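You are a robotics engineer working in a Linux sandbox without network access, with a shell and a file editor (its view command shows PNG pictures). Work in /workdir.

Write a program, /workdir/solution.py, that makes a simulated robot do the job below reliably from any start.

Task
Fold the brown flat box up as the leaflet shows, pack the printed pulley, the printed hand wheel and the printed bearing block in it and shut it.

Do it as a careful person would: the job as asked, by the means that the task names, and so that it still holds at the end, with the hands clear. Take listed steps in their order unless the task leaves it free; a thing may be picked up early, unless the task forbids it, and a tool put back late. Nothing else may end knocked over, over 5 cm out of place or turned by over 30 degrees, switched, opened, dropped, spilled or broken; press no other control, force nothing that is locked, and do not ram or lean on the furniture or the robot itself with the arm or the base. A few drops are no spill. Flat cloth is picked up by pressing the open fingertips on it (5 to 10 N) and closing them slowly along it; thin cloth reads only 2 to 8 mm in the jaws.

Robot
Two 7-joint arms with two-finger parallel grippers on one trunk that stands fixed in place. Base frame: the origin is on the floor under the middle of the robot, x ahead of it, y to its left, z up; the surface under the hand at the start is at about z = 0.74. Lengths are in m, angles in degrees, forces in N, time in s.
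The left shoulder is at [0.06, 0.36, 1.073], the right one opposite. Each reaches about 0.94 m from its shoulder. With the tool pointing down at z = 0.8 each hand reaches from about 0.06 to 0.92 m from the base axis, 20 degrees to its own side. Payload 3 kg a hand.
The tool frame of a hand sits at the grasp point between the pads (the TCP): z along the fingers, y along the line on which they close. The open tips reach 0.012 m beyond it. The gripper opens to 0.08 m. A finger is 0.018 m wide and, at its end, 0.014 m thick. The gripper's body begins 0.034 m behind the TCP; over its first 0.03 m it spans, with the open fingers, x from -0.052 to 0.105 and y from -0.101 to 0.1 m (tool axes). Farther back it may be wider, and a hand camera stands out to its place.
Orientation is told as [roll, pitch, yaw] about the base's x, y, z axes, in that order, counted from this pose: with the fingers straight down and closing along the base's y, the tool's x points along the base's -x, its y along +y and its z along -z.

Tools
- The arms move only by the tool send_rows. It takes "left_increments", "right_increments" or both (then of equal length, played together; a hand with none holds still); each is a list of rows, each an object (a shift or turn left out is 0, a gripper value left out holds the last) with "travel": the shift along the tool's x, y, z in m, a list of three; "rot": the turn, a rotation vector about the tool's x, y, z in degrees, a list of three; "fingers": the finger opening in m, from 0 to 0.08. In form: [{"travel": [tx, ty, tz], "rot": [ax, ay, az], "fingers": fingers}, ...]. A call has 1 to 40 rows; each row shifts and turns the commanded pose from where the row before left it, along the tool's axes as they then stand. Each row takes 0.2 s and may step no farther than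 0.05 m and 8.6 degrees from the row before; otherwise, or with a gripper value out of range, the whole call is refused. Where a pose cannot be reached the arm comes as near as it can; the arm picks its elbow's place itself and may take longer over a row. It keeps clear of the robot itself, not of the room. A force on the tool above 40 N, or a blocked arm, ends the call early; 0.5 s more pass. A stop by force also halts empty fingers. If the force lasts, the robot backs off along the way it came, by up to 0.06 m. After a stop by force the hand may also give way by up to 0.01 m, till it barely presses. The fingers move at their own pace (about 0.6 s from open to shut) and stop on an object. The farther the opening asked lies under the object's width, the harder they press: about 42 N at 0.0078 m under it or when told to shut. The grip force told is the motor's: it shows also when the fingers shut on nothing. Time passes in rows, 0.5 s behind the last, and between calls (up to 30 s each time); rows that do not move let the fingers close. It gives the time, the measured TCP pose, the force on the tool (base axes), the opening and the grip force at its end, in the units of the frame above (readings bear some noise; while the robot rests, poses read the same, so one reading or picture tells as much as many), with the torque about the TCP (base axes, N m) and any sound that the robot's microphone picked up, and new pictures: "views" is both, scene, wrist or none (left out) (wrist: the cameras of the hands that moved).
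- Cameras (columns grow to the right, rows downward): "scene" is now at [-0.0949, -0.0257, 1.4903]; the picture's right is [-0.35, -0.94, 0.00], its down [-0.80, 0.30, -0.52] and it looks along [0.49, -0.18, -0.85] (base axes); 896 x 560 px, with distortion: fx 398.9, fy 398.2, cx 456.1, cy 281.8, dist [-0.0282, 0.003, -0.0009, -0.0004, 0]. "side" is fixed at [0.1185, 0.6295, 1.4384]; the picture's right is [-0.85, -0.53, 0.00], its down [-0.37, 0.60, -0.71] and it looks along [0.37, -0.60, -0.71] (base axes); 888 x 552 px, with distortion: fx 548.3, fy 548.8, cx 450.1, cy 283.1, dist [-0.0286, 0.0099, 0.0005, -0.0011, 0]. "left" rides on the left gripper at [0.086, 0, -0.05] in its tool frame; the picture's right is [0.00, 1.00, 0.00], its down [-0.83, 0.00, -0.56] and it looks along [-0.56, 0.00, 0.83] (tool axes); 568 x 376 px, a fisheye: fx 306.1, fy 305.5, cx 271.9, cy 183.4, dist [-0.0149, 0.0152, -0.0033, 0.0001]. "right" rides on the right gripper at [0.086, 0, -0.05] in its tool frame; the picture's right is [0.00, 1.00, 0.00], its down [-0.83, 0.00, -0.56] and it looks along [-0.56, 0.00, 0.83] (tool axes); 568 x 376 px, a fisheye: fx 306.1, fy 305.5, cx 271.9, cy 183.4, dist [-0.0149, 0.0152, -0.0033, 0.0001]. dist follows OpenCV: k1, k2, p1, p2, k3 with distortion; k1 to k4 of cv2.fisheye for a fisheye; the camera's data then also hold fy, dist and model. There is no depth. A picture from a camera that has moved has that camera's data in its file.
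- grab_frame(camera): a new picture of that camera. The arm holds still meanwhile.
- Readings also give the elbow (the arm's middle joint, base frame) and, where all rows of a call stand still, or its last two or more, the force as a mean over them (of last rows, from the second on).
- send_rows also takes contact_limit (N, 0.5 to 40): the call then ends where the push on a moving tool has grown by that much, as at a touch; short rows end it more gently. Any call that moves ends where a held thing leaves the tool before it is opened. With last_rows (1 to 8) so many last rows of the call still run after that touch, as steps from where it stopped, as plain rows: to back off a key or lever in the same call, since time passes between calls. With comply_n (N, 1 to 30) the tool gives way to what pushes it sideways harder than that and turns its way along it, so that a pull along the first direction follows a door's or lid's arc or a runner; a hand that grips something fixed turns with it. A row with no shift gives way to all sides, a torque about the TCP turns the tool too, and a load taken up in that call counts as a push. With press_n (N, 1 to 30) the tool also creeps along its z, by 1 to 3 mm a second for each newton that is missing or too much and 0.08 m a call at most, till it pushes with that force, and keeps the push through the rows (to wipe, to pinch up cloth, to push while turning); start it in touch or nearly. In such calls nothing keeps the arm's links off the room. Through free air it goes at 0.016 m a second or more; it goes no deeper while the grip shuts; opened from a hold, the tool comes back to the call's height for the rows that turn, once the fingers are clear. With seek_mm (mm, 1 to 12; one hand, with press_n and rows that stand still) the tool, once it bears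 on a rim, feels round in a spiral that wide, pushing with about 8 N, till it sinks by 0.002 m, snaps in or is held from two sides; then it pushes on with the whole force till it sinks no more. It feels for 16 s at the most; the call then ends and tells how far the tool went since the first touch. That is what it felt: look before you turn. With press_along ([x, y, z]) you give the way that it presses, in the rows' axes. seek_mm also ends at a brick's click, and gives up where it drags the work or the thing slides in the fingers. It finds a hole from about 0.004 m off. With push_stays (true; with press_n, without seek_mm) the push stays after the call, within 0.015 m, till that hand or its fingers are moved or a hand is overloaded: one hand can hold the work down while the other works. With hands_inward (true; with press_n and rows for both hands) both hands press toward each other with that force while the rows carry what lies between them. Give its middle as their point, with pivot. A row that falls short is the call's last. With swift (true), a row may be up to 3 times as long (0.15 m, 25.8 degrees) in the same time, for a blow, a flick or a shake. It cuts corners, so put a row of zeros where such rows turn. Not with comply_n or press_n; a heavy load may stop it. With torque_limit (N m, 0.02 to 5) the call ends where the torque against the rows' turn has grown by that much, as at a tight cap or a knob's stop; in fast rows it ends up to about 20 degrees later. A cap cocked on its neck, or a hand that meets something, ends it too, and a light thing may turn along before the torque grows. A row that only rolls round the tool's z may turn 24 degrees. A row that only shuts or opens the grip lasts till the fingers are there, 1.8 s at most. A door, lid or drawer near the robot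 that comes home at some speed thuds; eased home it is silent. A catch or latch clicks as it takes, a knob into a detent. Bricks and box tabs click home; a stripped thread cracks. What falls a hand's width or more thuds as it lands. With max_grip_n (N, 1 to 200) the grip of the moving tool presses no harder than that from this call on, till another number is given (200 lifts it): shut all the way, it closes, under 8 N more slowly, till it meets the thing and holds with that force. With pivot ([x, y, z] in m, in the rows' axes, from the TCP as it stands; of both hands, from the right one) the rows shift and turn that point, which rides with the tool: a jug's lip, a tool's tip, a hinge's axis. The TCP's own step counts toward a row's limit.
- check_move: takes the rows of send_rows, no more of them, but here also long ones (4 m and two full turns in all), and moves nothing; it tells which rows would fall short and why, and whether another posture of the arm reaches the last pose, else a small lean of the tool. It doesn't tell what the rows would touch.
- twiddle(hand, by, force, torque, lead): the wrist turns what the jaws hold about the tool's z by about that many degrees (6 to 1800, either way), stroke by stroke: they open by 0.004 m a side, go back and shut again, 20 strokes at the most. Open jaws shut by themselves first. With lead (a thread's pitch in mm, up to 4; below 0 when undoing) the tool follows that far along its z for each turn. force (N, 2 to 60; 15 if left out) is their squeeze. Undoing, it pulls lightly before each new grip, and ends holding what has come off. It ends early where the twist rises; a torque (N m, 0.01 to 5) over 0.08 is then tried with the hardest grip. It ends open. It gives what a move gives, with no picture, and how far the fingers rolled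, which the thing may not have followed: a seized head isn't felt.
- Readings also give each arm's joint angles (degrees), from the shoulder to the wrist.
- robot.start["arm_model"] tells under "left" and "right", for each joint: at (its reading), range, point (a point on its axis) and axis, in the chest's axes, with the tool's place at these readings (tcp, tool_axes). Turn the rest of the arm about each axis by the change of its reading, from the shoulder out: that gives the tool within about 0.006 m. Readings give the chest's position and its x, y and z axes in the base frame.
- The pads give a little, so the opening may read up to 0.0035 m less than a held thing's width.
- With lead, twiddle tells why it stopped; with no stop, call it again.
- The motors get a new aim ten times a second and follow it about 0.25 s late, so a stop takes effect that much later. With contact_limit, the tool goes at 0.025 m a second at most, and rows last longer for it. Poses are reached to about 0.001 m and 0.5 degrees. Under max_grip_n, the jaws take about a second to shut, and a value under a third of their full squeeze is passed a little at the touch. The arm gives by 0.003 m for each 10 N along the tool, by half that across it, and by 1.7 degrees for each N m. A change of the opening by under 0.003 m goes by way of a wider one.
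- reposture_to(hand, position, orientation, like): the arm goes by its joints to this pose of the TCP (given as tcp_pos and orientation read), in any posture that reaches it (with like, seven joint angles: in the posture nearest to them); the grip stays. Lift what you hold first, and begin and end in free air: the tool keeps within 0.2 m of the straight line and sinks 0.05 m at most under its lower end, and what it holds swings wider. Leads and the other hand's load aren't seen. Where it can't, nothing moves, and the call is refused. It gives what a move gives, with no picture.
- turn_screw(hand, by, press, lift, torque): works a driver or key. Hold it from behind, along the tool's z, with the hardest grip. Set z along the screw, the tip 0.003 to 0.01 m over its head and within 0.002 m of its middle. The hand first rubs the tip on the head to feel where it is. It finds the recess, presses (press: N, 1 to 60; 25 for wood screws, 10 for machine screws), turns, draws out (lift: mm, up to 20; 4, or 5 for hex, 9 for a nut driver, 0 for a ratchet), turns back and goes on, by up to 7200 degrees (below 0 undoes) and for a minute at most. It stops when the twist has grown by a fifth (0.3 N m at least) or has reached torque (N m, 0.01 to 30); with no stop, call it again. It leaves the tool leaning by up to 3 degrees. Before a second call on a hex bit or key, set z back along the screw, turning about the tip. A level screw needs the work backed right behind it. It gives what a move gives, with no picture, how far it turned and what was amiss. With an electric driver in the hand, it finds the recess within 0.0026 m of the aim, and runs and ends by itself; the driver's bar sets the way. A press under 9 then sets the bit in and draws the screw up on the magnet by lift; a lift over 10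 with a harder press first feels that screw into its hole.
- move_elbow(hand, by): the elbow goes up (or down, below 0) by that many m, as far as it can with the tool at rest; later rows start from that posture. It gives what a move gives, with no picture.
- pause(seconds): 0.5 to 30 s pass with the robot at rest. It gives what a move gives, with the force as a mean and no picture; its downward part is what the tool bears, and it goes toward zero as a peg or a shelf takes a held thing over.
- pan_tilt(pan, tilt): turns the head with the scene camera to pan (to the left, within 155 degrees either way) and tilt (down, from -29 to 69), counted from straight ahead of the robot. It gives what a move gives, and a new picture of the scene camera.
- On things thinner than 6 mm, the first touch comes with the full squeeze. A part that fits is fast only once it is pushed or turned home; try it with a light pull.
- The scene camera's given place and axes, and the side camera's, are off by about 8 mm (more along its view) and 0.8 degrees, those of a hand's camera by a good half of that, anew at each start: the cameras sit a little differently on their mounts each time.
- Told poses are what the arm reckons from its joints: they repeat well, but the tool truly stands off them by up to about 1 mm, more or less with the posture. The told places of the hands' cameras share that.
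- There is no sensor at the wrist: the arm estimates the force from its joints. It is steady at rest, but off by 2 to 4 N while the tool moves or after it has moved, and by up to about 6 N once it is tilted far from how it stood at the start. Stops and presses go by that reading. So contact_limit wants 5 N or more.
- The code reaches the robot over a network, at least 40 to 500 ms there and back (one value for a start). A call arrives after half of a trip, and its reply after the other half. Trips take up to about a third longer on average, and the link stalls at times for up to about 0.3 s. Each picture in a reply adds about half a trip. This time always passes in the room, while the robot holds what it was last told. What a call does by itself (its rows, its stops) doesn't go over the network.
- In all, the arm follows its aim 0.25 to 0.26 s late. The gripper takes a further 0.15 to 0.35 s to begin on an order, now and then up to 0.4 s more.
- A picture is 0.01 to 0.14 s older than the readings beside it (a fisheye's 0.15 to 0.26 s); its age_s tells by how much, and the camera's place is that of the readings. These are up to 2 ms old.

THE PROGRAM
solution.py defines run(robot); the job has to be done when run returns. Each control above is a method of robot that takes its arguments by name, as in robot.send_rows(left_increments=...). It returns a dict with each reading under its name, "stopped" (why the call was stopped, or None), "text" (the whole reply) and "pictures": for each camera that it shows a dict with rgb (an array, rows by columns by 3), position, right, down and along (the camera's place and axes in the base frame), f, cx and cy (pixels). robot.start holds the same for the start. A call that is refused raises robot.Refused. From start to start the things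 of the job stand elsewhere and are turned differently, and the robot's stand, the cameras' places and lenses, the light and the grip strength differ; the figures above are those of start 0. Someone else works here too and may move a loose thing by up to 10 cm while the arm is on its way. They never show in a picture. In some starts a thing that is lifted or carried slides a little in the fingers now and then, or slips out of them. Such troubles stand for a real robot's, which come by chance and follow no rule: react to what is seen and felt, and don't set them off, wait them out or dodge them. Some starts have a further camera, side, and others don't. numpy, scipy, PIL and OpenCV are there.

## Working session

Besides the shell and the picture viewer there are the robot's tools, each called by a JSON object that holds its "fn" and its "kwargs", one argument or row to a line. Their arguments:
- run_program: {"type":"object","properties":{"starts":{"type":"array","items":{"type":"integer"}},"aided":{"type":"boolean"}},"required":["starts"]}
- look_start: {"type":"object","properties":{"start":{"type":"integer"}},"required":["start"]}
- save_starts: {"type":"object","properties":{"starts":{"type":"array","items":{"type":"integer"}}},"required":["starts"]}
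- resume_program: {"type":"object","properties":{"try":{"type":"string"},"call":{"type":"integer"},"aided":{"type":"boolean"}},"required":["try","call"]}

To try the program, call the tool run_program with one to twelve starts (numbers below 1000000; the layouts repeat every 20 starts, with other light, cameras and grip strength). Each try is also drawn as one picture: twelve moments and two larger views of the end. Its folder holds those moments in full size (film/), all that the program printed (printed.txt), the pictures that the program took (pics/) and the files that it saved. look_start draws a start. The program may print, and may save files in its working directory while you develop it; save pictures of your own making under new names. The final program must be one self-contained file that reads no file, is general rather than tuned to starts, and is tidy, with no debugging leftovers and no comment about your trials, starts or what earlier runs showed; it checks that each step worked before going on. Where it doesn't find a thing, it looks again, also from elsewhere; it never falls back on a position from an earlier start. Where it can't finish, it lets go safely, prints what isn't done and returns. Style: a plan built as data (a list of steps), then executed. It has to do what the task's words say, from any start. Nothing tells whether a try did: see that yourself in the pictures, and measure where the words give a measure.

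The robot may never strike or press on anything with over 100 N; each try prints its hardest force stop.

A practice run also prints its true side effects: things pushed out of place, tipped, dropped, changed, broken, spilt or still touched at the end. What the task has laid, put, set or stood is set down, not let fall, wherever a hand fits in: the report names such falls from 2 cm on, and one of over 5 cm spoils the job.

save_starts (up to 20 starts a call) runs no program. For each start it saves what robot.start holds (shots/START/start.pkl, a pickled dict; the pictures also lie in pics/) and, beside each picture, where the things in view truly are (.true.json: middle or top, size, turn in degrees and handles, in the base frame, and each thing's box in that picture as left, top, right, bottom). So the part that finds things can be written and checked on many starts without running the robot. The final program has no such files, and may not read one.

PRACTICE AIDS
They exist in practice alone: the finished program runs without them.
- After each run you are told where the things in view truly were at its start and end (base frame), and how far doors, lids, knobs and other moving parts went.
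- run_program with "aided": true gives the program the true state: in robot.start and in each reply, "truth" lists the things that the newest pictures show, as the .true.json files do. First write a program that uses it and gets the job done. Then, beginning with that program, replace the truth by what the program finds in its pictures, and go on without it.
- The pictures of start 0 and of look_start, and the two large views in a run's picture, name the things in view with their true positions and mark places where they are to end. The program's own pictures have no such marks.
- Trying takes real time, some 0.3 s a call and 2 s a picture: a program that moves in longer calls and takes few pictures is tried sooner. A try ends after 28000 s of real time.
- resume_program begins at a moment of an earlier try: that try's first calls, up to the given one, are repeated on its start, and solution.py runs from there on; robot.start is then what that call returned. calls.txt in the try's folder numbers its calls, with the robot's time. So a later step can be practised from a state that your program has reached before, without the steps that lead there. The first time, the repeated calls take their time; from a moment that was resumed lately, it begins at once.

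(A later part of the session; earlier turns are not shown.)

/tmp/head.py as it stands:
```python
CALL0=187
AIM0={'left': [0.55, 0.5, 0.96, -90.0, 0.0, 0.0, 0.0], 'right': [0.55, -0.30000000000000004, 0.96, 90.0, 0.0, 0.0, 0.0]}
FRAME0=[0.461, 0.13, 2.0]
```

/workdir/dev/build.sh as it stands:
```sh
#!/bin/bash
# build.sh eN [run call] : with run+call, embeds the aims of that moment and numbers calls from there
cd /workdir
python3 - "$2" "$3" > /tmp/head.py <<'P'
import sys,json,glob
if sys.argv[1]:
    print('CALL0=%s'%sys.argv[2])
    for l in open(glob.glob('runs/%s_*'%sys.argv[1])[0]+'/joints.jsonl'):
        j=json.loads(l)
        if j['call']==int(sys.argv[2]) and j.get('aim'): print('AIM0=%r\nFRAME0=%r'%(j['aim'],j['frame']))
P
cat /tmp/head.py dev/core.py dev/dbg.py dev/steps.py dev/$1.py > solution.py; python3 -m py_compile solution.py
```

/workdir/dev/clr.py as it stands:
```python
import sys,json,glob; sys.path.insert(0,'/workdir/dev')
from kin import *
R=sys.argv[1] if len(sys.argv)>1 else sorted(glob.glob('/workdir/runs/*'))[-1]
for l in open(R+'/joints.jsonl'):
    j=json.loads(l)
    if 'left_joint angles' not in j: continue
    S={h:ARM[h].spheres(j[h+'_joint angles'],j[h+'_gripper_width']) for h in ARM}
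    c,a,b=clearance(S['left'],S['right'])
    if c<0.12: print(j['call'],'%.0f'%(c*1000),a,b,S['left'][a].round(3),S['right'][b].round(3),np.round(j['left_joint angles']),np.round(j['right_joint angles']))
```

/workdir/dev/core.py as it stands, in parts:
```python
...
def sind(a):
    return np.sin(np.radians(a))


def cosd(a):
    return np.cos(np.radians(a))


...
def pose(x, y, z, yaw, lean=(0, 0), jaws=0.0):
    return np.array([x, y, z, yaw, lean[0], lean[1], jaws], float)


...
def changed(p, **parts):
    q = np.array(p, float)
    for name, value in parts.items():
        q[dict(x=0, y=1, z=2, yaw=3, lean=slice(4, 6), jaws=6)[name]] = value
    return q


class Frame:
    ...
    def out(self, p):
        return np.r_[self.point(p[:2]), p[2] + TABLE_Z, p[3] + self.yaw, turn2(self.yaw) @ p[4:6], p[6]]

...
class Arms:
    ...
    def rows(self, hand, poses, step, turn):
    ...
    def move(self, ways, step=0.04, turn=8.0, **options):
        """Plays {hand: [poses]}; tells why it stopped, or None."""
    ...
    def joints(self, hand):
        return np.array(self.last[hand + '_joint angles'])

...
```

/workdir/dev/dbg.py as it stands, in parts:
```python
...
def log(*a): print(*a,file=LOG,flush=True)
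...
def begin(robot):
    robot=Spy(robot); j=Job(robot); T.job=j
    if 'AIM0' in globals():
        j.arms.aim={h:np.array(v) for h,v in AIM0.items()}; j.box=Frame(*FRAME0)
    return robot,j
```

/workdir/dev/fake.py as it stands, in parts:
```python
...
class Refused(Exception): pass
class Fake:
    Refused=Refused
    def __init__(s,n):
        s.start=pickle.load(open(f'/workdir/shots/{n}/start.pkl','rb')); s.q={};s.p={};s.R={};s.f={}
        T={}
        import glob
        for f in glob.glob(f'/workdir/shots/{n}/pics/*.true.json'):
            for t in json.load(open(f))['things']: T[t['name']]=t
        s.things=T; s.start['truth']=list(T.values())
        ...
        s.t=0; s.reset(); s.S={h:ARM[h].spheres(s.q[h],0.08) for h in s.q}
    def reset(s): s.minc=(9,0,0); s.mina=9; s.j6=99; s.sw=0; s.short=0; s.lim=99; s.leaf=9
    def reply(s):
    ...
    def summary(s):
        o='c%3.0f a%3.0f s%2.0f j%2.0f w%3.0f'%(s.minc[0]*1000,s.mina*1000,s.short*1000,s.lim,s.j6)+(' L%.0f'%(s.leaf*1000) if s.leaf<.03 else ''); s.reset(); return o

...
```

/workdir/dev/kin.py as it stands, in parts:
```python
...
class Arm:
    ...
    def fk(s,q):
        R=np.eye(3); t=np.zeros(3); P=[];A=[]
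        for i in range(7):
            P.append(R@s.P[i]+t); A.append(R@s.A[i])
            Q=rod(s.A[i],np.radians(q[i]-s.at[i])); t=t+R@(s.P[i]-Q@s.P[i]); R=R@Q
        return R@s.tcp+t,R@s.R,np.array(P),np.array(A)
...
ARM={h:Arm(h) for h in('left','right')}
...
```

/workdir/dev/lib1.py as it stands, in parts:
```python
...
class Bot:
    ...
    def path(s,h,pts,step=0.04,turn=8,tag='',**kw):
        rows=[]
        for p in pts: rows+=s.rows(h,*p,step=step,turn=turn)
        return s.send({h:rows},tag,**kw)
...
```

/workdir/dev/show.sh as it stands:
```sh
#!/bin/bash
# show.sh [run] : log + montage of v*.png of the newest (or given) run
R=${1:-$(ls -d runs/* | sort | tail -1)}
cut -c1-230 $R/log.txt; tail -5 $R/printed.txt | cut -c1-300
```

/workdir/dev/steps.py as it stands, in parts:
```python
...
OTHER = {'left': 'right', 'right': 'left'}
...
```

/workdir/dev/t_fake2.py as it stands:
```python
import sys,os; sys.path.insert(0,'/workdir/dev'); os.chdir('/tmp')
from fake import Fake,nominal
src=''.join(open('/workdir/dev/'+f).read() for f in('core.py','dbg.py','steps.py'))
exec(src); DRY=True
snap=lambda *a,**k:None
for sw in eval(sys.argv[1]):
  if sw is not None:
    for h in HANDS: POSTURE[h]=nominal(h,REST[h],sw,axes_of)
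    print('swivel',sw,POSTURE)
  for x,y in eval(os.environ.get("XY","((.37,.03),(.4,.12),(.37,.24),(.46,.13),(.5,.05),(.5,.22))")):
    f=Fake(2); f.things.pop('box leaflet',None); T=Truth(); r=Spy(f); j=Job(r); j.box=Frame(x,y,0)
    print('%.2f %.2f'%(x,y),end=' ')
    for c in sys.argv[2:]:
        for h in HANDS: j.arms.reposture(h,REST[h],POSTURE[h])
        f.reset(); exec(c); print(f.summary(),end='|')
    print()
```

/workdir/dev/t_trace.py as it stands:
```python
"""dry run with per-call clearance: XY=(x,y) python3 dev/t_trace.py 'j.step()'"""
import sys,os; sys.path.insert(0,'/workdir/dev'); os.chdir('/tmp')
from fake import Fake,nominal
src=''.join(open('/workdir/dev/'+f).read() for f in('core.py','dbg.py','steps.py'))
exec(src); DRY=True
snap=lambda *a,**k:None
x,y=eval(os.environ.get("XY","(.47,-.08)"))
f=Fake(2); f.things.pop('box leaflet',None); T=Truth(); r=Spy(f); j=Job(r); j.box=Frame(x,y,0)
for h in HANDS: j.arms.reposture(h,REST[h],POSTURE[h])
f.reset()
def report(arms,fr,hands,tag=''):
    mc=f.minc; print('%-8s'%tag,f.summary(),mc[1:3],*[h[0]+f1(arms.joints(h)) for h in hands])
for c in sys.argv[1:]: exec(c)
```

```bash
cd /workdir; dev/show.sh
```

```text
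c190 t333 peek R[-39.0 -281.6 119.4] e[1.0 -1.6 -0.6] F[0 -1 2] w79.8  | Lbe=87 Lfe=90 Ls=89 Rbe=86 Rs=89 box=[0 0 1] y0 t0 fw=89 in=91 top=88
c192 t335 peek R[130.6 -251.3 118.1] e[0.6 -1.3 -1.9] F[-2 -3 0] w79.8  | 
{'name': 'printed pulley', 'centre': [0.415, -0.152, 0.75], 'size': [0.048, 0.048, 0.02], 'yaw': 15.0, 'tilt': 0, 'foot_top_z': [0.74, 0.76]}
c193 t337 over R[-56.0 -281.0 39.2] e[-0.1 -0.8 -0.8] F[1 -2 -1] w79.8  | 
c195 t340 grip R[-55.7 -280.5 8.9] e[0.1 -0.3 -0.1] F[-1 -2 -0] w45.8  | 
c196 t344 carry R[-40.0 25.5 26.1] e[-0.0 -0.5 1.1] F[-2 -1 0] w45.5  | 
c197 t345 set R[-40.1 25.8 13.1] e[-0.1 -0.2 0.6] F[-2 -1 -0] w45.5  | 
c198 t346 open R[-40.1 25.8 13.1] e[-0.1 -0.2 0.6] F[-2 -1 -0] w57.5  | box=[0 0 0] y0 t0
c199 t348 up R[-39.6 25.3 90.7] e[0.4 -0.7 0.7] F[1 -1 -2] w57.5  | 
{'name': 'printed hand wheel', 'centre': [0.559, -0.13, 0.75], 'size': [0.05, 0.049, 0.02], 'yaw': 149.0, 'tilt': 0, 'foot_top_z': [0.74, 0.76]}
c200 t350 over R[89.4 -264.1 39.9] e[0.6 -0.8 -0.1] F[1 1 -0] w77.5  | 
c202 t353 grip R[88.4 -262.2 9.3] e[-0.5 1.0 0.3] F[-1 1 1] w48.8  | 
c203 t357 carry R[39.8 26.3 25.9] e[-0.2 0.3 0.9] F[0 -0 0] w48.8  | 
c204 t358 set R[39.8 25.8 13.0] e[-0.2 -0.2 0.5] F[2 0 -1] w48.8  | 
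c205 t359 open R[39.9 25.9 13.1] e[-0.1 -0.1 0.6] F[2 0 -0] w60.7  | 
c206 t361 up R[39.8 26.2 91.0] e[-0.2 0.2 1.0] F[1 0 0] w60.7  | 
{'name': 'printed bearing block', 'centre': [0.698, -0.115, 0.75], 'size': [0.064, 0.036, 0.02], 'yaw': -3.0, 'tilt': 0, 'foot_top_z': [0.74, 0.76]}
c207 t364 over R[228.0 -253.6 40.6] e[-0.3 -0.4 0.6] F[-1 -1 -0] w77.7  | 
c209 t366 grip R[227.9 -253.3 8.7] e[-0.4 -0.1 -0.3] F[-1 -1 1] w35.2  | 
c210 t370 carry R[-0.6 -27.6 24.6] e[-0.6 0.4 -0.4] F[2 1 1] w35.2  | 
c211 t371 set R[0.1 -27.5 12.5] e[0.1 0.5 0.0] F[-0 1 2] w35.2  | 
c212 t372 open R[0.0 -27.7 12.6] e[0.0 0.3 0.1] F[-0 1 2] w47.1  | 
c213 t374 up R[0.0 -27.3 89.6] e[0.0 0.7 -0.4] F[-0 -1 0] w47.1  | 
c215 t376 peek R[-70.5 21.8 119.9] e[-0.5 1.8 -0.1] F[1 -2 -0] w80.0  | 
c217 t379 grip R[-0.1 -87.5 24.3] e[-0.1 0.5 -0.7] F[-0 -2 2] w9.2  | box=[0 1 1] y0 t0 in=92
c218 t383 slide R[-0.9 -87.2 25.5] e[-0.9 0.8 0.5] F[2 -1 -1] w9.2  | box=[-1 1 1] y0 t0
c219 t384 open R[-0.9 -87.2 25.5] e[-0.9 0.8 0.5] F[1 -1 -1] w35.2  | box=[-1 1 0] y0 t0 top=87
c220 t385 up R[-0.2 -86.5 90.0] e[-0.2 1.5 0.0] F[0 -1 -0] w35.2  | 
c221 t389 rest R[79.7 -219.0 220.1] e[-0.3 1.0 0.1] F[2 -2 -0]  | 
c224 t394 over R[-25.6 180.1 136.2] e[4.4 -24.9 106.2] F[1 -2 1] L[145.1 281.8 100.4] e[0.1 -0.2 0.4] F[0 0 -0]  right hand out of reach, approached as far as the arm can: row 13 (row 13: the arm would meet the other arm; s | box=
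    self.go(**{holder: self.over(holder, hold), hand: self.over(hand, changed(start, y=lift_y + s * 0.02, z=0.1))}, tag='over')
    ~~~~~~~^^^^^^^^^^^^^^^^^^^^^^^^^^^^^^^^^^^^^^^^^^^^^^^^^^^^^^^^^^^^^^^^^^^^^^^^^^^^^^^^^^^^^^^^^^^^^^^^^^^^^^^^^^^^^^^^^^^^
  File "solution.py", line 276, in go
    raise Trouble('a move was cut short')
<run_path>.Trouble: a move was cut short
```

```bash
cd /workdir; tail -22 runs/032_start2/text.txt | cut -c1-600; python3 dev/clr.py | tail -3 | cut -c1-250; grep -h "would meet" runs/*/text.txt | cut -c1-300
```

```text
left_tcp_pos: [0.6141, 0.2028, 0.8524]
left_orientation: [-0.2, 0.0, -90.0]
left_ft_force: [0.2, 0.1, -0.5]
left_ft_torque: [0.03, 0.0, -0.03]
left_gripper_width: 0.0
left_grasp_force: 24.7
left_joint angles: [-1.3, 24.8, 17.0, 121.5, -12.1, 35.4, -65.9]
left_elbow: [0.2649, 0.3411, 1.327]
right_tcp_pos: [0.4403, 0.0999, 0.8877]
right_orientation: [-15.1, -5.7, 90.8]
right_ft_force: [1.3, -1.9, 0.8]
right_ft_torque: [0.12, 0.27, 0.13]
right_gripper_width: 0.0
right_grasp_force: 25.0
right_joint angles: [26.5, 21.6, 23.3, 125.1, -38.7, 25.1, -9.0]
right_elbow: [0.212, -0.2479, 1.339]
right hand out of reach, approached as far as the arm can: row 13 (row 13: the arm would meet the other arm; short by 0.026 m and 1.0 degrees)
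left joints allow a turn about the tool's z of: [170.0, -10.0]
right joints allow a turn about the tool's z of: [120.0, 0.0]
chest position: [0.0001, -0.0, 1.073]
chest axes: [[1.0, 0.0, 0.0], [0.0, 1.0, 0.0], [0.0, 0.0, 1.0]]
head pan, tilt: [-4.4, 53.0]
224 63 43 39 [0.529 0.192 0.933 0.015] [0.509 0.104 0.958 0.015] [ -1.  25.  17. 122. -12.  35. -66.] [ 26.  22.  23. 125. -39.  25.  -9.]
right hand out of reach, approached as far as the arm can: row 13 (row 13: the arm would meet the other arm; short by 0.026 m and 1.0 degrees)
```

```bash
cd /workdir; cat > dev/pairs.py <<'P'
import sys,json,glob; sys.path.insert(0,'/workdir/dev')
from kin import *
def pts(h,q):
    p,R,P,A=ARM[h].fk(q); W=P[4]; a5=A[4]*np.sign(A[4]@(W-P[3])); side=A[5]
    L=lambda a,b:np.linspace(a,b,12)
    return {'fore':L(W-a5*0.38,W-a5*.2),'fore2':L(W-a5*.2,W),'bulge':L(W-a5*.15+side*.08,W+side*.08),'l6':L(W,p-R[:,2]*0.207),'l7':L(p-R[:,2]*0.207,p-R[:,2]*0.105),'l7top':L(p-R[:,2]*0.27,p-R[:,2]*0.207),'hand':L(p-R[:,2]*0.065-R[:,1]*.08,p-R[:,2]*0.065+R[:,1]*.08),'cam':L(p+R@[.086,0,-.05],p+R@[.03,0,-.09])}
def table(ql,qr):
    a,b=pts('left',ql),pts('right',qr); K=list(a)
    return K,np.array([[np.linalg.norm(a[i][:,None]-b[j][None],axis=2).min() for j in K] for i in K])*1000
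if __name__=='__main__':
    ok=[];bad=[]
    for R in sorted(glob.glob('/workdir/runs/*')):
        try: J=[json.loads(l) for l in open(R+'/joints.jsonl')]
        except: continue
        lg=open(R+'/log.txt').read()
        refused=[l for l in lg.split('\n') if 'out of reach' in l]
        cs=[int(l.split()[0][1:]) for l in refused]
        for j in J:
            if 'left_joint angles' not in j: continue
            K,D=table(j['left_joint angles'],j['right_joint angles'])
            if j.get('call') in cs: bad.append((R[-10:],j['call'],D,[l[-120:] for l in refused if l.startswith('c%d '%j['call'])]))
            elif not cs or j.get('call',0)<min(cs): ok.append(D)
    np.set_printoptions(linewidth=200,suppress=True,precision=0)
    M=np.min(ok,0); M=np.minimum(M,M.T); print(K); print(M)
    for r,c,D,t in bad: print(r,c,t); print(D)
P
python3 dev/pairs.py | head -70
```

```text
['fore', 'fore2', 'bulge', 'l6', 'l7', 'l7top', 'hand', 'cam']
[[236. 233. 174. 234. 234. 200. 300. 319.]
 [233. 234. 182. 151. 150. 151. 156. 199.]
 [174. 182. 255. 205. 203. 206. 204. 242.]
 [234. 151. 205. 152. 150. 152. 107. 184.]
 [234. 150. 203. 150. 164. 179.  76. 124.]
 [200. 151. 206. 152. 179. 198. 107. 184.]
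 [300. 156. 204. 107.  76. 107.  72.  83.]
 [319. 199. 242. 184. 124. 184.  83. 143.]]
012_start2 13 ["as the arm can: row 3 (row 3: the arm would meet the robot's body; short by 0.019 m and 6.0 degrees) | box=[0 0 1] y0 t0"]
[[810. 788. 709. 787. 789. 786. 803. 836.]
 [659. 608. 529. 603. 603. 603. 612. 642.]
 [697. 634. 557. 618. 618. 618. 635. 659.]
 [585. 523. 445. 515. 515. 515. 530. 557.]
 [585. 523. 445. 515. 515. 515. 514. 545.]
 [569. 523. 445. 515. 515. 515. 530. 557.]
 [627. 545. 470. 532. 515. 532. 513. 544.]
 [655. 569. 493. 558. 545. 558. 544. 574.]]
012_start2 14 ["pproached as far as the arm can: row 1 (row 1: the arm would meet the robot's body; short by 0.019 m and 5.0 degrees) | "]
[[810. 788. 709. 787. 789. 786. 803. 836.]
 [659. 608. 528. 602. 602. 602. 612. 641.]
 [697. 633. 556. 617. 617. 617. 635. 659.]
 [585. 523. 445. 515. 515. 515. 530. 556.]
 [585. 523. 445. 515. 515. 515. 514. 545.]
 [569. 523. 444. 515. 515. 515. 530. 556.]
 [627. 545. 470. 532. 515. 532. 513. 544.]
 [655. 568. 493. 558. 545. 558. 544. 574.]]
012_start2 16 [" the arm can: row 1 (row 1: the arm would meet the robot's body; short by 0.007 m and 3.0 degrees) | box=[9 -3 1] y26 t0"]
[[810. 788. 709. 787. 789. 786. 803. 836.]
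 [659. 608. 528. 602. 602. 602. 612. 641.]
 [697. 633. 556. 617. 617. 617. 635. 659.]
 [585. 523. 445. 515. 515. 515. 530. 556.]
 [585. 523. 445. 515. 515. 515. 514. 545.]
 [569. 523. 444. 515. 515. 515. 530. 556.]
 [627. 545. 470. 532. 515. 532. 513. 544.]
 [655. 568. 493. 558. 545. 558. 544. 574.]]
014_start2 31 ["as the arm can: row 3 (row 3: the arm would meet the robot's body; short by 0.028 m and 6.0 degrees) | box=[0 0 0] y0 t0"]
[[793. 775. 695. 775. 778. 775. 794. 826.]
 [652. 601. 522. 598. 598. 598. 606. 635.]
 [690. 627. 550. 613. 613. 613. 628. 653.]
 [578. 517. 438. 511. 511. 511. 524. 550.]
 [578. 517. 438. 511. 510. 511. 509. 540.]
 [562. 516. 438. 511. 511. 511. 524. 550.]
 [622. 541. 466. 529. 511. 529. 509. 540.]
 [650. 564. 488. 555. 540. 555. 539. 570.]]
018_start2 4 ['approached as far as the arm can: row 10 (row 10: the arm would meet the other arm; short by 0.031 m and 0.0 degrees) | ']
[[368. 310. 242. 287. 287. 276. 298. 337.]
 [372. 286. 220. 254. 238. 254. 161. 239.]
 [459. 365. 298. 331. 316. 331. 237. 318.]
 [447. 296. 240. 255. 234. 255. 159. 239.]
 [473. 314. 273. 256. 237. 256. 163. 249.]
 [444. 305. 259. 247. 239. 247. 173. 252.]
 [553. 374. 338. 323. 262. 323. 182. 267.]
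 [566. 387. 355. 333. 281. 333. 202. 289.]]
019_start2 5 ['approached as far as the arm can: row 11 (row 11: the arm would meet the other arm; short by 0.007 m and 6.0 degrees) | ']
[[319. 274. 202. 262. 262. 256. 265. 301.]
 [343. 267. 195. 244. 232. 244. 150. 232.]
 [427. 340. 265. 323. 309. 323. 226. 306.]
 [456. 299. 246. 265. 232. 265. 150. 232.]
 [508. 351. 306. 298. 272. 298. 195. 282.]
 [476. 337. 286. 284. 272. 284. 198. 282.]
 [592. 415. 377. 366. 304. 366. 223. 309.]
 [603. 427. 390. 377. 322. 377. 241. 328.]]
032_start2 224 [' out of reach, approached as far as the arm can: row 13 (row 13: the arm would meet the other arm; s | box=[0 0 0] y0 t0']
[[410. 333. 351. 251. 251. 233. 326. 338.]
 [409. 290. 324. 210. 203. 210. 174. 230.]
 [489. 370. 401. 288. 279. 288. 245. 304.]
 [446. 293. 331. 218. 203. 218. 171. 230.]
 [465. 319. 372. 260. 231. 260. 158. 242.]
 [445. 318. 372. 259. 242. 259. 181. 258.]
```

```bash
cd /workdir; python3 dev/pairs.py | tail -9; python3 - <<'P'
import sys,json,glob; sys.path.insert(0,'/workdir/dev')
from pairs import *
np.set_printoptions(linewidth=200,suppress=True,precision=0)
for R in sorted(glob.glob('/workdir/runs/*')):
    try: J=[json.loads(l) for l in open(R+'/joints.jsonl')]
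    except: continue
    Ds=[(table(j['left_joint angles'],j['right_joint angles'])[1],j.get('call')) for j in J if 'left_joint angles' in j]
    M=np.min([d for d,_ in Ds],0)
    print(R[-10:],'Lfore2-Rhand',M[1,6].round(),'Lhand-Rfore2',M[6,1].round(),'Ll6-Rhand',M[3,6].round(),'Lhand-Rl6',M[6,3].round(),'l7-hand',M[4,6].round(),M[6,4].round(),'hh',M[6,6].round(),'l7l7',M[4,4].round(),'f2-l7',M[1,4].round(),M[4,1].round(),'bulge',M[2].min().round(),M[:,2].min().round(),'fore',M[0].min().round(),M[:,0].min().round())
P
```

```text
032_start2 224 [' out of reach, approached as far as the arm can: row 13 (row 13: the arm would meet the other arm; s | box=[0 0 0] y0 t0']
[[410. 333. 351. 251. 251. 233. 326. 338.]
 [409. 290. 324. 210. 203. 210. 174. 230.]
 [489. 370. 401. 288. 279. 288. 245. 304.]
 [446. 293. 331. 218. 203. 218. 171. 230.]
 [465. 319. 372. 260. 231. 260. 158. 242.]
 [445. 318. 372. 259. 242. 259. 181. 258.]
 [495. 306. 336. 255. 180. 255. 126. 191.]
 [539. 363. 404. 310. 251. 310. 182. 262.]]
11_start10 Lfore2-Rhand 277.0 Lhand-Rfore2 351.0 Ll6-Rhand 255.0 Lhand-Rl6 272.0 l7-hand 236.0 236.0 hh 230.0 l7l7 250.0 f2-l7 270.0 342.0 bulge 341.0 327.0 fore 277.0 457.0
012_start2 Lfore2-Rhand 169.0 Lhand-Rfore2 164.0 Ll6-Rhand 169.0 Lhand-Rl6 164.0 l7-hand 156.0 103.0 hh 72.0 l7l7 176.0 f2-l7 185.0 214.0 bulge 239.0 122.0 fore 230.0 299.0
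013_start2 Lfore2-Rhand 165.0 Lhand-Rfore2 283.0 Ll6-Rhand 165.0 Lhand-Rl6 211.0 l7-hand 168.0 168.0 hh 92.0 l7l7 220.0 f2-l7 184.0 329.0 bulge 228.0 251.0 fore 217.0 334.0
014_start2 Lfore2-Rhand 159.0 Lhand-Rfore2 266.0 Ll6-Rhand 159.0 Lhand-Rl6 201.0 l7-hand 130.0 140.0 hh 78.0 l7l7 195.0 f2-l7 150.0 309.0 bulge 203.0 235.0 fore 200.0 325.0
015_start2 Lfore2-Rhand 156.0 Lhand-Rfore2 260.0 Ll6-Rhand 156.0 Lhand-Rl6 194.0 l7-hand 135.0 134.0 hh 78.0 l7l7 203.0 f2-l7 155.0 307.0 bulge 204.0 233.0 fore 200.0 310.0
016_start2 Lfore2-Rhand 270.0 Lhand-Rfore2 371.0 Ll6-Rhand 268.0 Lhand-Rl6 312.0 l7-hand 266.0 272.0 hh 265.0 l7l7 286.0 f2-l7 265.0 338.0 bulge 345.0 277.0 fore 272.0 425.0
017_start2 Lfore2-Rhand 225.0 Lhand-Rfore2 251.0 Ll6-Rhand 225.0 Lhand-Rl6 196.0 l7-hand 224.0 185.0 hh 176.0 l7l7 236.0 f2-l7 187.0 290.0 bulge 248.0 174.0 fore 174.0 236.0
018_start2 Lfore2-Rhand 161.0 Lhand-Rfore2 374.0 Ll6-Rhand 159.0 Lhand-Rl6 323.0 l7-hand 163.0 262.0 hh 182.0 l7l7 237.0 f2-l7 238.0 314.0 bulge 237.0 220.0 fore 242.0 368.0
019_start2 Lfore2-Rhand 150.0 Lhand-Rfore2 415.0 Ll6-Rhand 150.0 Lhand-Rl6 366.0 l7-hand 195.0 304.0 hh 223.0 l7l7 272.0 f2-l7 232.0 351.0 bulge 226.0 195.0 fore 202.0 319.0
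020_start2 Lfore2-Rhand 161.0 Lhand-Rfore2 261.0 Ll6-Rhand 107.0 Lhand-Rl6 226.0 l7-hand 76.0 168.0 hh 79.0 l7l7 164.0 f2-l7 228.0 263.0 bulge 210.0 212.0 fore 314.0 383.0
021_start2 Lfore2-Rhand 173.0 Lhand-Rfore2 296.0 Ll6-Rhand 123.0 Lhand-Rl6 285.0 l7-hand 107.0 202.0 hh 123.0 l7l7 196.0 f2-l7 253.0 292.0 bulge 229.0 247.0 fore 322.0 419.0
022_start2 Lfore2-Rhand 170.0 Lhand-Rfore2 298.0 Ll6-Rhand 121.0 Lhand-Rl6 285.0 l7-hand 106.0 203.0 hh 125.0 l7l7 195.0 f2-l7 252.0 293.0 bulge 228.0 249.0 fore 322.0 421.0
023_start2 Lfore2-Rhand 439.0 Lhand-Rfore2 524.0 Ll6-Rhand 439.0 Lhand-Rl6 453.0 l7-hand 417.0 453.0 hh 394.0 l7l7 462.0 f2-l7 447.0 539.0 bulge 503.0 467.0 fore 460.0 547.0
024_start2 Lfore2-Rhand 477.0 Lhand-Rfore2 519.0 Ll6-Rhand 477.0 Lhand-Rl6 452.0 l7-hand 441.0 452.0 hh 414.0 l7l7 464.0 f2-l7 466.0 538.0 bulge 520.0 474.0 fore 492.0 548.0
025_start2 Lfore2-Rhand 439.0 Lhand-Rfore2 519.0 Ll6-Rhand 439.0 Lhand-Rl6 452.0 l7-hand 418.0 452.0 hh 394.0 l7l7 463.0 f2-l7 448.0 538.0 bulge 503.0 468.0 fore 461.0 547.0
026_start2 Lfore2-Rhand 176.0 Lhand-Rfore2 305.0 Ll6-Rhand 134.0 Lhand-Rl6 286.0 l7-hand 113.0 209.0 hh 131.0 l7l7 202.0 f2-l7 254.0 300.0 bulge 234.0 249.0 fore 324.0 425.0
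027_start2 Lfore2-Rhand 172.0 Lhand-Rfore2 303.0 Ll6-Rhand 130.0 Lhand-Rl6 290.0 l7-hand 112.0 207.0 hh 128.0 l7l7 201.0 f2-l7 250.0 299.0 bulge 231.0 248.0 fore 320.0 425.0
028_start2 Lfore2-Rhand 440.0 Lhand-Rfore2 519.0 Ll6-Rhand 440.0 Lhand-Rl6 448.0 l7-hand 420.0 448.0 hh 396.0 l7l7 462.0 f2-l7 450.0 540.0 bulge 504.0 469.0 fore 462.0 543.0
029_start2 Lfore2-Rhand 495.0 Lhand-Rfore2 536.0 Ll6-Rhand 495.0 Lhand-Rl6 462.0 l7-hand 462.0 462.0 hh 430.0 l7l7 481.0 f2-l7 480.0 560.0 bulge 530.0 501.0 fore 498.0 549.0
030_start2 Lfore2-Rhand 440.0 Lhand-Rfore2 478.0 Ll6-Rhand 440.0 Lhand-Rl6 399.0 l7-hand 419.0 399.0 hh 396.0 l7l7 410.0 f2-l7 400.0 495.0 bulge 458.0 446.0 fore 421.0 533.0
031_start2 Lfore2-Rhand 471.0 Lhand-Rfore2 481.0 Ll6-Rhand 471.0 Lhand-Rl6 401.0 l7-hand 437.0 401.0 hh 422.0 l7l7 412.0 f2-l7 403.0 497.0 bulge 461.0 450.0 fore 424.0 537.0
032_start2 Lfore2-Rhand 174.0 Lhand-Rfore2 306.0 Ll6-Rhand 171.0 Lhand-Rl6 255.0 l7-hand 158.0 180.0 hh 126.0 l7l7 231.0 f2-l7 203.0 319.0 bulge 245.0 324.0 fore 233.0 409.0
```

```bash
cd /workdir
python3 - <<'P'
s=open('dev/fake.py').read()
s=s.replace("s.mina=9; s.j6","s.mina=9; s.minf=9; s.j6")
s=s.replace("            s.t+=.2\n","""            G={h:fore_hand(h,s.q[h]) for h in s.q}
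            s.minf=min(s.minf,*[np.linalg.norm(G[a][0][:,None]-G[b][1][None],axis=2).min() for a,b in(('left','right'),('right','left'))])
            s.t+=.2
""")
s=s.replace("class Fake:","""def fore_hand(h,q):
    p,R,P,A=ARM[h].fk(q); W=P[4]; a5=A[4]*np.sign(A[4]@(W-P[3]))
    return np.linspace(W-a5*.38,W,20),np.linspace(p-R[:,2]*0.065-R[:,1]*.08,p-R[:,2]*0.065+R[:,1]*.08,12)
class Fake:""")
s=s.replace("o='c%3.0f a%3.0f s%2.0f j%2.0f w%3.0f'%(s.minc[0]*1000,s.mina*1000,","o='c%3.0f a%3.0f f%3.0f s%2.0f j%2.0f w%3.0f'%(s.minc[0]*1000,s.mina*1000,s.minf*1000,")
open('dev/fake.py','w').write(s)
P
python3 dev/t_trace.py "j.fold_flap(168)" "j.fold_wing(1,138)" "j.fold_wing(-1,138)" | grep -v "^bite\|^pin" | cut -c1-45;  XY="((.46,.13),)" python3 dev/t_fake2.py "(None,)" "j.fold_side(-1,'right')" "j.fold_side(1,'left')" "j.fold_front()"
```

```text
over     c 48 a 49 f205 s 0 j15 w 14 (np.int6
feel     c 19 a 26 f184 s 0 j17 w  5 (np.int6
low      c 20 a 26 f185 s 0 j19 w  5 (np.int6
lift     c 20 a 21 f176 s 0 j19 w  5 (np.int6
off      c 30 a 30 f184 s 0 j18 w  9 (np.int6
sweep    c 53 a 54 f197 s 0 j15 w  4 (np.int6
back     c 53 a 54 f226 s 0 j20 w  4 (np.int6
rest     c 90 a 90 f243 s 0 j21 w 28 (np.int6
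over     c 39 a 70 f155 s 0 j33 w 14 (np.int6
feel     c 15 a 59 f179 s 0 j51 w 23 (np.int6
low      c 15 a 60 f181 s 0 j51 w 23 (np.int6
lift     c 15 a 58 f179 s 0 j50 w 23 (np.int6
off      c 18 a 66 f198 s 0 j52 w 26 (np.int6
sweep    c 40 a 58 f195 s 0 j37 w 15 (np.int6
back     c 46 a 58 f224 s 0 j37 w 15 (np.int6
rest     c 69 a 84 f237 s 0 j33 w 13 (np.int6
over     c 56 a 81 f166 s 0 j31 w 30 (np.int6
feel     c 29 a 56 f144 s 0 j53 w 30 (np.int6
low      c 30 a 56 f170 s 0 j58 w 28 (np.int6
lift     c 33 a 55 f160 s 0 j58 w 29 (np.int6
off      c 43 a 62 f160 s 0 j56 w 30 (np.int6
sweep    c 17 a 79 f167 s 0 j48 w 15 (np.int6
back     c 17 a 77 f157 s 0 j47 w 15 (np.int6
rest     c 69 a 82 f164 s 0 j31 w 29 (np.int6
0.46 0.13 c 26 a 64 f150 s 0 j27 w  9|c 26 a 78 f168 s 0 j22 w-11|c 41 a 41 f159 s 0 j23 w  3|
```

```bash
cd /workdir; cat > dev/e7.py <<'P'

def run(robot):
    robot,j=begin(robot); A=j.arms; out=[]
    rng=np.random.default_rng(1)
    for L in (pose(.55,.15,.93,-90),pose(.5,.15,.93,0,(12,18)),pose(.5,.12,.93,-90,(12,8))):
        A.move({'left':[changed(A.aim['left'],z=.96),L]})
        for yaw in (0,90):
            R0=pose(.5,-.2,.95,yaw); A.move({'right':[R0]})
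            for k in range(28):
                dz=rng.uniform(-0.01,0.16); ang=rng.uniform(-175,-60); tgt=L[:2]+np.array([rng.uniform(-.12,.03),rng.uniform(-.03,.03)])
                d=np.array([cosd(ang),sind(ang)]); p0=pose(*(tgt+d*.19),L[2]+dz,yaw+rng.uniform(-20,20)); p1=changed(p0,x=tgt[0]+d[0]*.04,y=tgt[1]+d[1]*.04)
                save=A.aim['right'].copy()
                r1=A.rows('right',[changed(p0,y=-.2),p0],1.0,90); r2=A.rows('right',[p1],0.004,8); A.aim['right']=save
                r=robot._r.check_move(right_increments=r1+r2[:40-len(r1)])
                out.append(dict(ql=A.joints('left').tolist(),qr=A.joints('right').tolist(),p0=p0.tolist(),p1=p1.tolist(),n1=len(r1),n2=len(r2),text=r['text'],keys={k:str(v)[:200] for k,v in r.items() if k!='text'}))
            A.move({'right':[R0]})
    json.dump(out,open('probe.json','w'))
P
dev/build.sh e7 032 221
```

```text
(no output)
```

{"fn": "resume_program", "kwargs": {
  "try": "032_start2",
  "call": 221,
  "aided": true
}}

```text
start 2: the program ran to its end; ended at 430 s after 183 calls; force stops 0; side effects: none; picture: runs/033_start2/film.png
truly, at the start (base frame, m): brown flat box middle [0.466, 0.125, 0.741], turned 25.0 degrees; printed pulley middle [0.415, -0.152, 0.75], turned 15.0 degrees; brown flat box inside top [0.465, 0.127, 0.743], turned 25.0 degrees; printed hand wheel middle [0.559, -0.13, 0.75], turned 149.0 degrees; printed bearing block middle [0.698, -0.115, 0.75], turned -3.0 degrees; brown flat box right side middle [0.568, 0.172, 0.741], turned to -0.0 degrees (shut 90.0, open 0.0); brown flat box right back ear middle [0.519, 0.278, 0.741], turned to 0.0 degrees (shut 90.0, open 0.0); brown flat box back wall middle [0.417, 0.232, 0.741], turned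 to -0.0 degrees (shut 90.0, open 0.0); brown flat box right front ear middle [0.616, 0.065, 0.741], turned to -0.0 degrees (shut 90.0, open 0.0); brown flat box front wall middle [0.514, 0.018, 0.741], turned to -0.0 degrees (shut 90.0, open 0.0); cloth tray middle [0.6, -0.36, 0.76], turned -90.0 degrees; brown flat box right lid wing middle [0.462, 0.379, 0.741], turned to 0.0 degrees (shut 90.0, open 0.0); brown flat box wall top middle [0.526, -0.008, 0.741], turned to -0.0 degrees (shut 90.0, open 0.0); brown flat box left side middle [0.364, 0.078, 0.741], turned to 0.0 degrees (shut 90.0, open 0.0); brown flat box lid middle [0.37, 0.334, 0.741], turned to -0.0 degrees (shut 90.0, open 0.0); brown flat box left back ear middle [0.315, 0.185, 0.741], turned to 0.0 degrees (shut 90.0, open 0.0)
truly, at the end (base frame, m): brown flat box middle [0.47, -0.079, 0.742], turned 0.0 degrees; printed pulley middle [0.43, -0.053, 0.753], turned 13.0 degrees; brown flat box inside top [0.47, -0.077, 0.743], turned 0.0 degrees; printed hand wheel middle [0.511, -0.052, 0.753], turned 147.0 degrees; printed bearing block middle [0.471, -0.106, 0.753], turned -1.0 degrees; brown flat box wall top middle [0.47, -0.167, 0.793], turned to 86.8 degrees (shut 90.0, open 0.0); brown flat box front wall middle [0.47, -0.17, 0.767], turned to 89.4 degrees (shut 90.0, open 0.0); brown flat box inner wall middle [0.47, -0.163, 0.768], turned to 92.4 degrees (shut 90.0, open 0.0); brown flat box lid middle [0.47, 0.151, 0.742], turned to 0.0 degrees (shut 90.0, open 0.0); brown flat box right back ear middle [0.528, 0.011, 0.767], turned to 86.5 degrees (shut 90.0, open 0.0); brown flat box right lid wing middle [0.571, 0.154, 0.742], turned to 0.2 degrees (shut 90.0, open 0.0); brown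 flat box back wall middle [0.47, 0.039, 0.742], turned to -0.0 degrees (shut 90.0, open 0.0); brown flat box left back ear middle [0.411, 0.011, 0.767], turned to 87.4 degrees (shut 90.0, open 0.0); brown flat box right side middle [0.556, -0.079, 0.767], turned to 89.1 degrees (shut 90.0, open 0.0); brown flat box left lid wing middle [0.368, 0.154, 0.742], turned to 0.2 degrees (shut 90.0, open 0.0); brown flat box lid flap middle [0.47, 0.258, 0.742], turned to -0.1 degrees (shut 90.0, open 0.0)
truly, parts that move: brown flat box right side turns from 90 (shut) to 0 (open) degrees: -0 at the start, -0 to 89.1 on the way, 89.1 at the end; brown flat box right back ear turns from 90 (shut) to 0 (open) degrees: 0 at the start, 0 to 86.5 on the way, 86.5 at the end; brown flat box back wall turns from 90 (shut) to 0 (open) degrees: -0 at the start, -0 to 0.1 on the way, -0 at the end; brown flat box right front ear turns from 90 (shut) to 0 (open) degrees: -0 at the start, -0 to -0 on the way, -0 at the end; brown flat box front wall turns from 90 (shut) to 0 (open) degrees: -0 at the start, -0 to 89.6 on the way, 89.4 at the end; brown flat box right lid wing turns from 90 (shut) to 0 (open) degrees: 0 at the start, 0 to 0.2 on the way, 0.2 at the end; brown flat box wall top turns from 90 (shut) to 0 (open) degrees: -0 at the start, -0 to 88 on the way, 86.8 at the end; brown flat box left side turns from 90 (shut) to 0 (open) degrees: 0 at the start, 0 to 89.1 on the way, 89.1 at the end
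```

```bash
cd /workdir; python3 - <<'P'
import json,glob
o=json.load(open(sorted(glob.glob('runs/*/probe.json'))[-1]))
print(len(o)); print(o[0]['keys'])
for x in o[:6]: print(x['n1'],x['text'][:500])
P
```

```text
168
{'stopped': 'None', 'right hand would fall short': 'row 2, 3, 4, 5, 6, 7, 8, 9, 10, 11, 12, 13, 14, 15, 16, 17, 18, 19, 20, 21, 22, 23, 24, 25, 26, 27, 28, 29, 30, 31, 32, 33, 34, 35, 36, 37, 38, 39, 40 (row 2: the arm would meet the other arm; short b', 'truth': "[{'name': 'brown flat box', 'centre': [0.47, -0.079, 0.742], 'size': [0.173, 0.183, 0.003], 'yaw': 0.0, 'tilt': 0, 'foot_top_z': [0.74, 0.743]}, {'name': 'printed pulley', 'centre': [0.43, -0.053, 0.7", 'pictures': '{}'}
2 right hand would fall short: row 2, 3, 4, 5, 6, 7, 8, 9, 10, 11, 12, 13, 14, 15, 16, 17, 18, 19, 20, 21, 22, 23, 24, 25, 26, 27, 28, 29, 30, 31, 32, 33, 34, 35, 36, 37, 38, 39, 40 (row 2: the arm would meet the other arm; short by 0.005 m and 0.0 degrees; no clear posture reaches the last pose from here)
2 right hand would fall short: row 13, 14, 15, 16, 17, 18, 19, 20, 21, 22, 23, 24, 25, 26, 27, 28, 29, 30, 31, 32, 33, 34, 35, 36, 37, 38, 39, 40 (row 13: the arm would meet the other arm; short by 0.004 m and 0.0 degrees; no clear posture reaches the last pose from here)
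2 right hand would fall short: row 2, 3, 4, 5, 6, 7, 8, 9, 10, 11, 12, 13, 14, 15, 16, 17, 18, 19, 20, 21, 22, 23, 24, 25, 26, 27, 28, 29, 30, 31, 32, 33, 34, 35, 36, 37, 38, 39, 40 (row 2: the arm would meet the other arm; short by 0.027 m and 0.0 degrees; no clear posture reaches the last pose from here)
2 right hand would fall short: row 11, 12, 13, 14, 15, 16, 17, 18, 19, 20, 21, 22, 23, 24, 25, 26, 27, 28, 29, 30, 31, 32, 33, 34, 35, 36, 37, 38, 39, 40 (row 11: the arm would meet the other arm; short by 0.004 m and 0.0 degrees; no clear posture reaches the last pose from here)
2 right hand would fall short: row 2, 3, 4, 5, 6, 7, 8, 9, 10, 11, 12, 13, 14, 15, 16, 17, 18, 19, 20, 21, 22, 23, 24, 25, 26, 27, 28, 29, 30, 31, 32, 33, 34, 35, 36, 37, 38, 39, 40 (row 2: the arm would meet the other arm; short by 0.011 m and 0.0 degrees; no clear posture reaches the last pose from here)
2 right hand would fall short: row 13, 14, 15, 16, 17, 18, 19, 20, 21, 22, 23, 24, 25, 26, 27, 28, 29, 30, 31, 32, 33, 34, 35, 36, 37, 38, 39, 40 (row 13: the arm would meet the other arm; short by 0.006 m and 0.0 degrees; no clear posture reaches the last pose from here)
```

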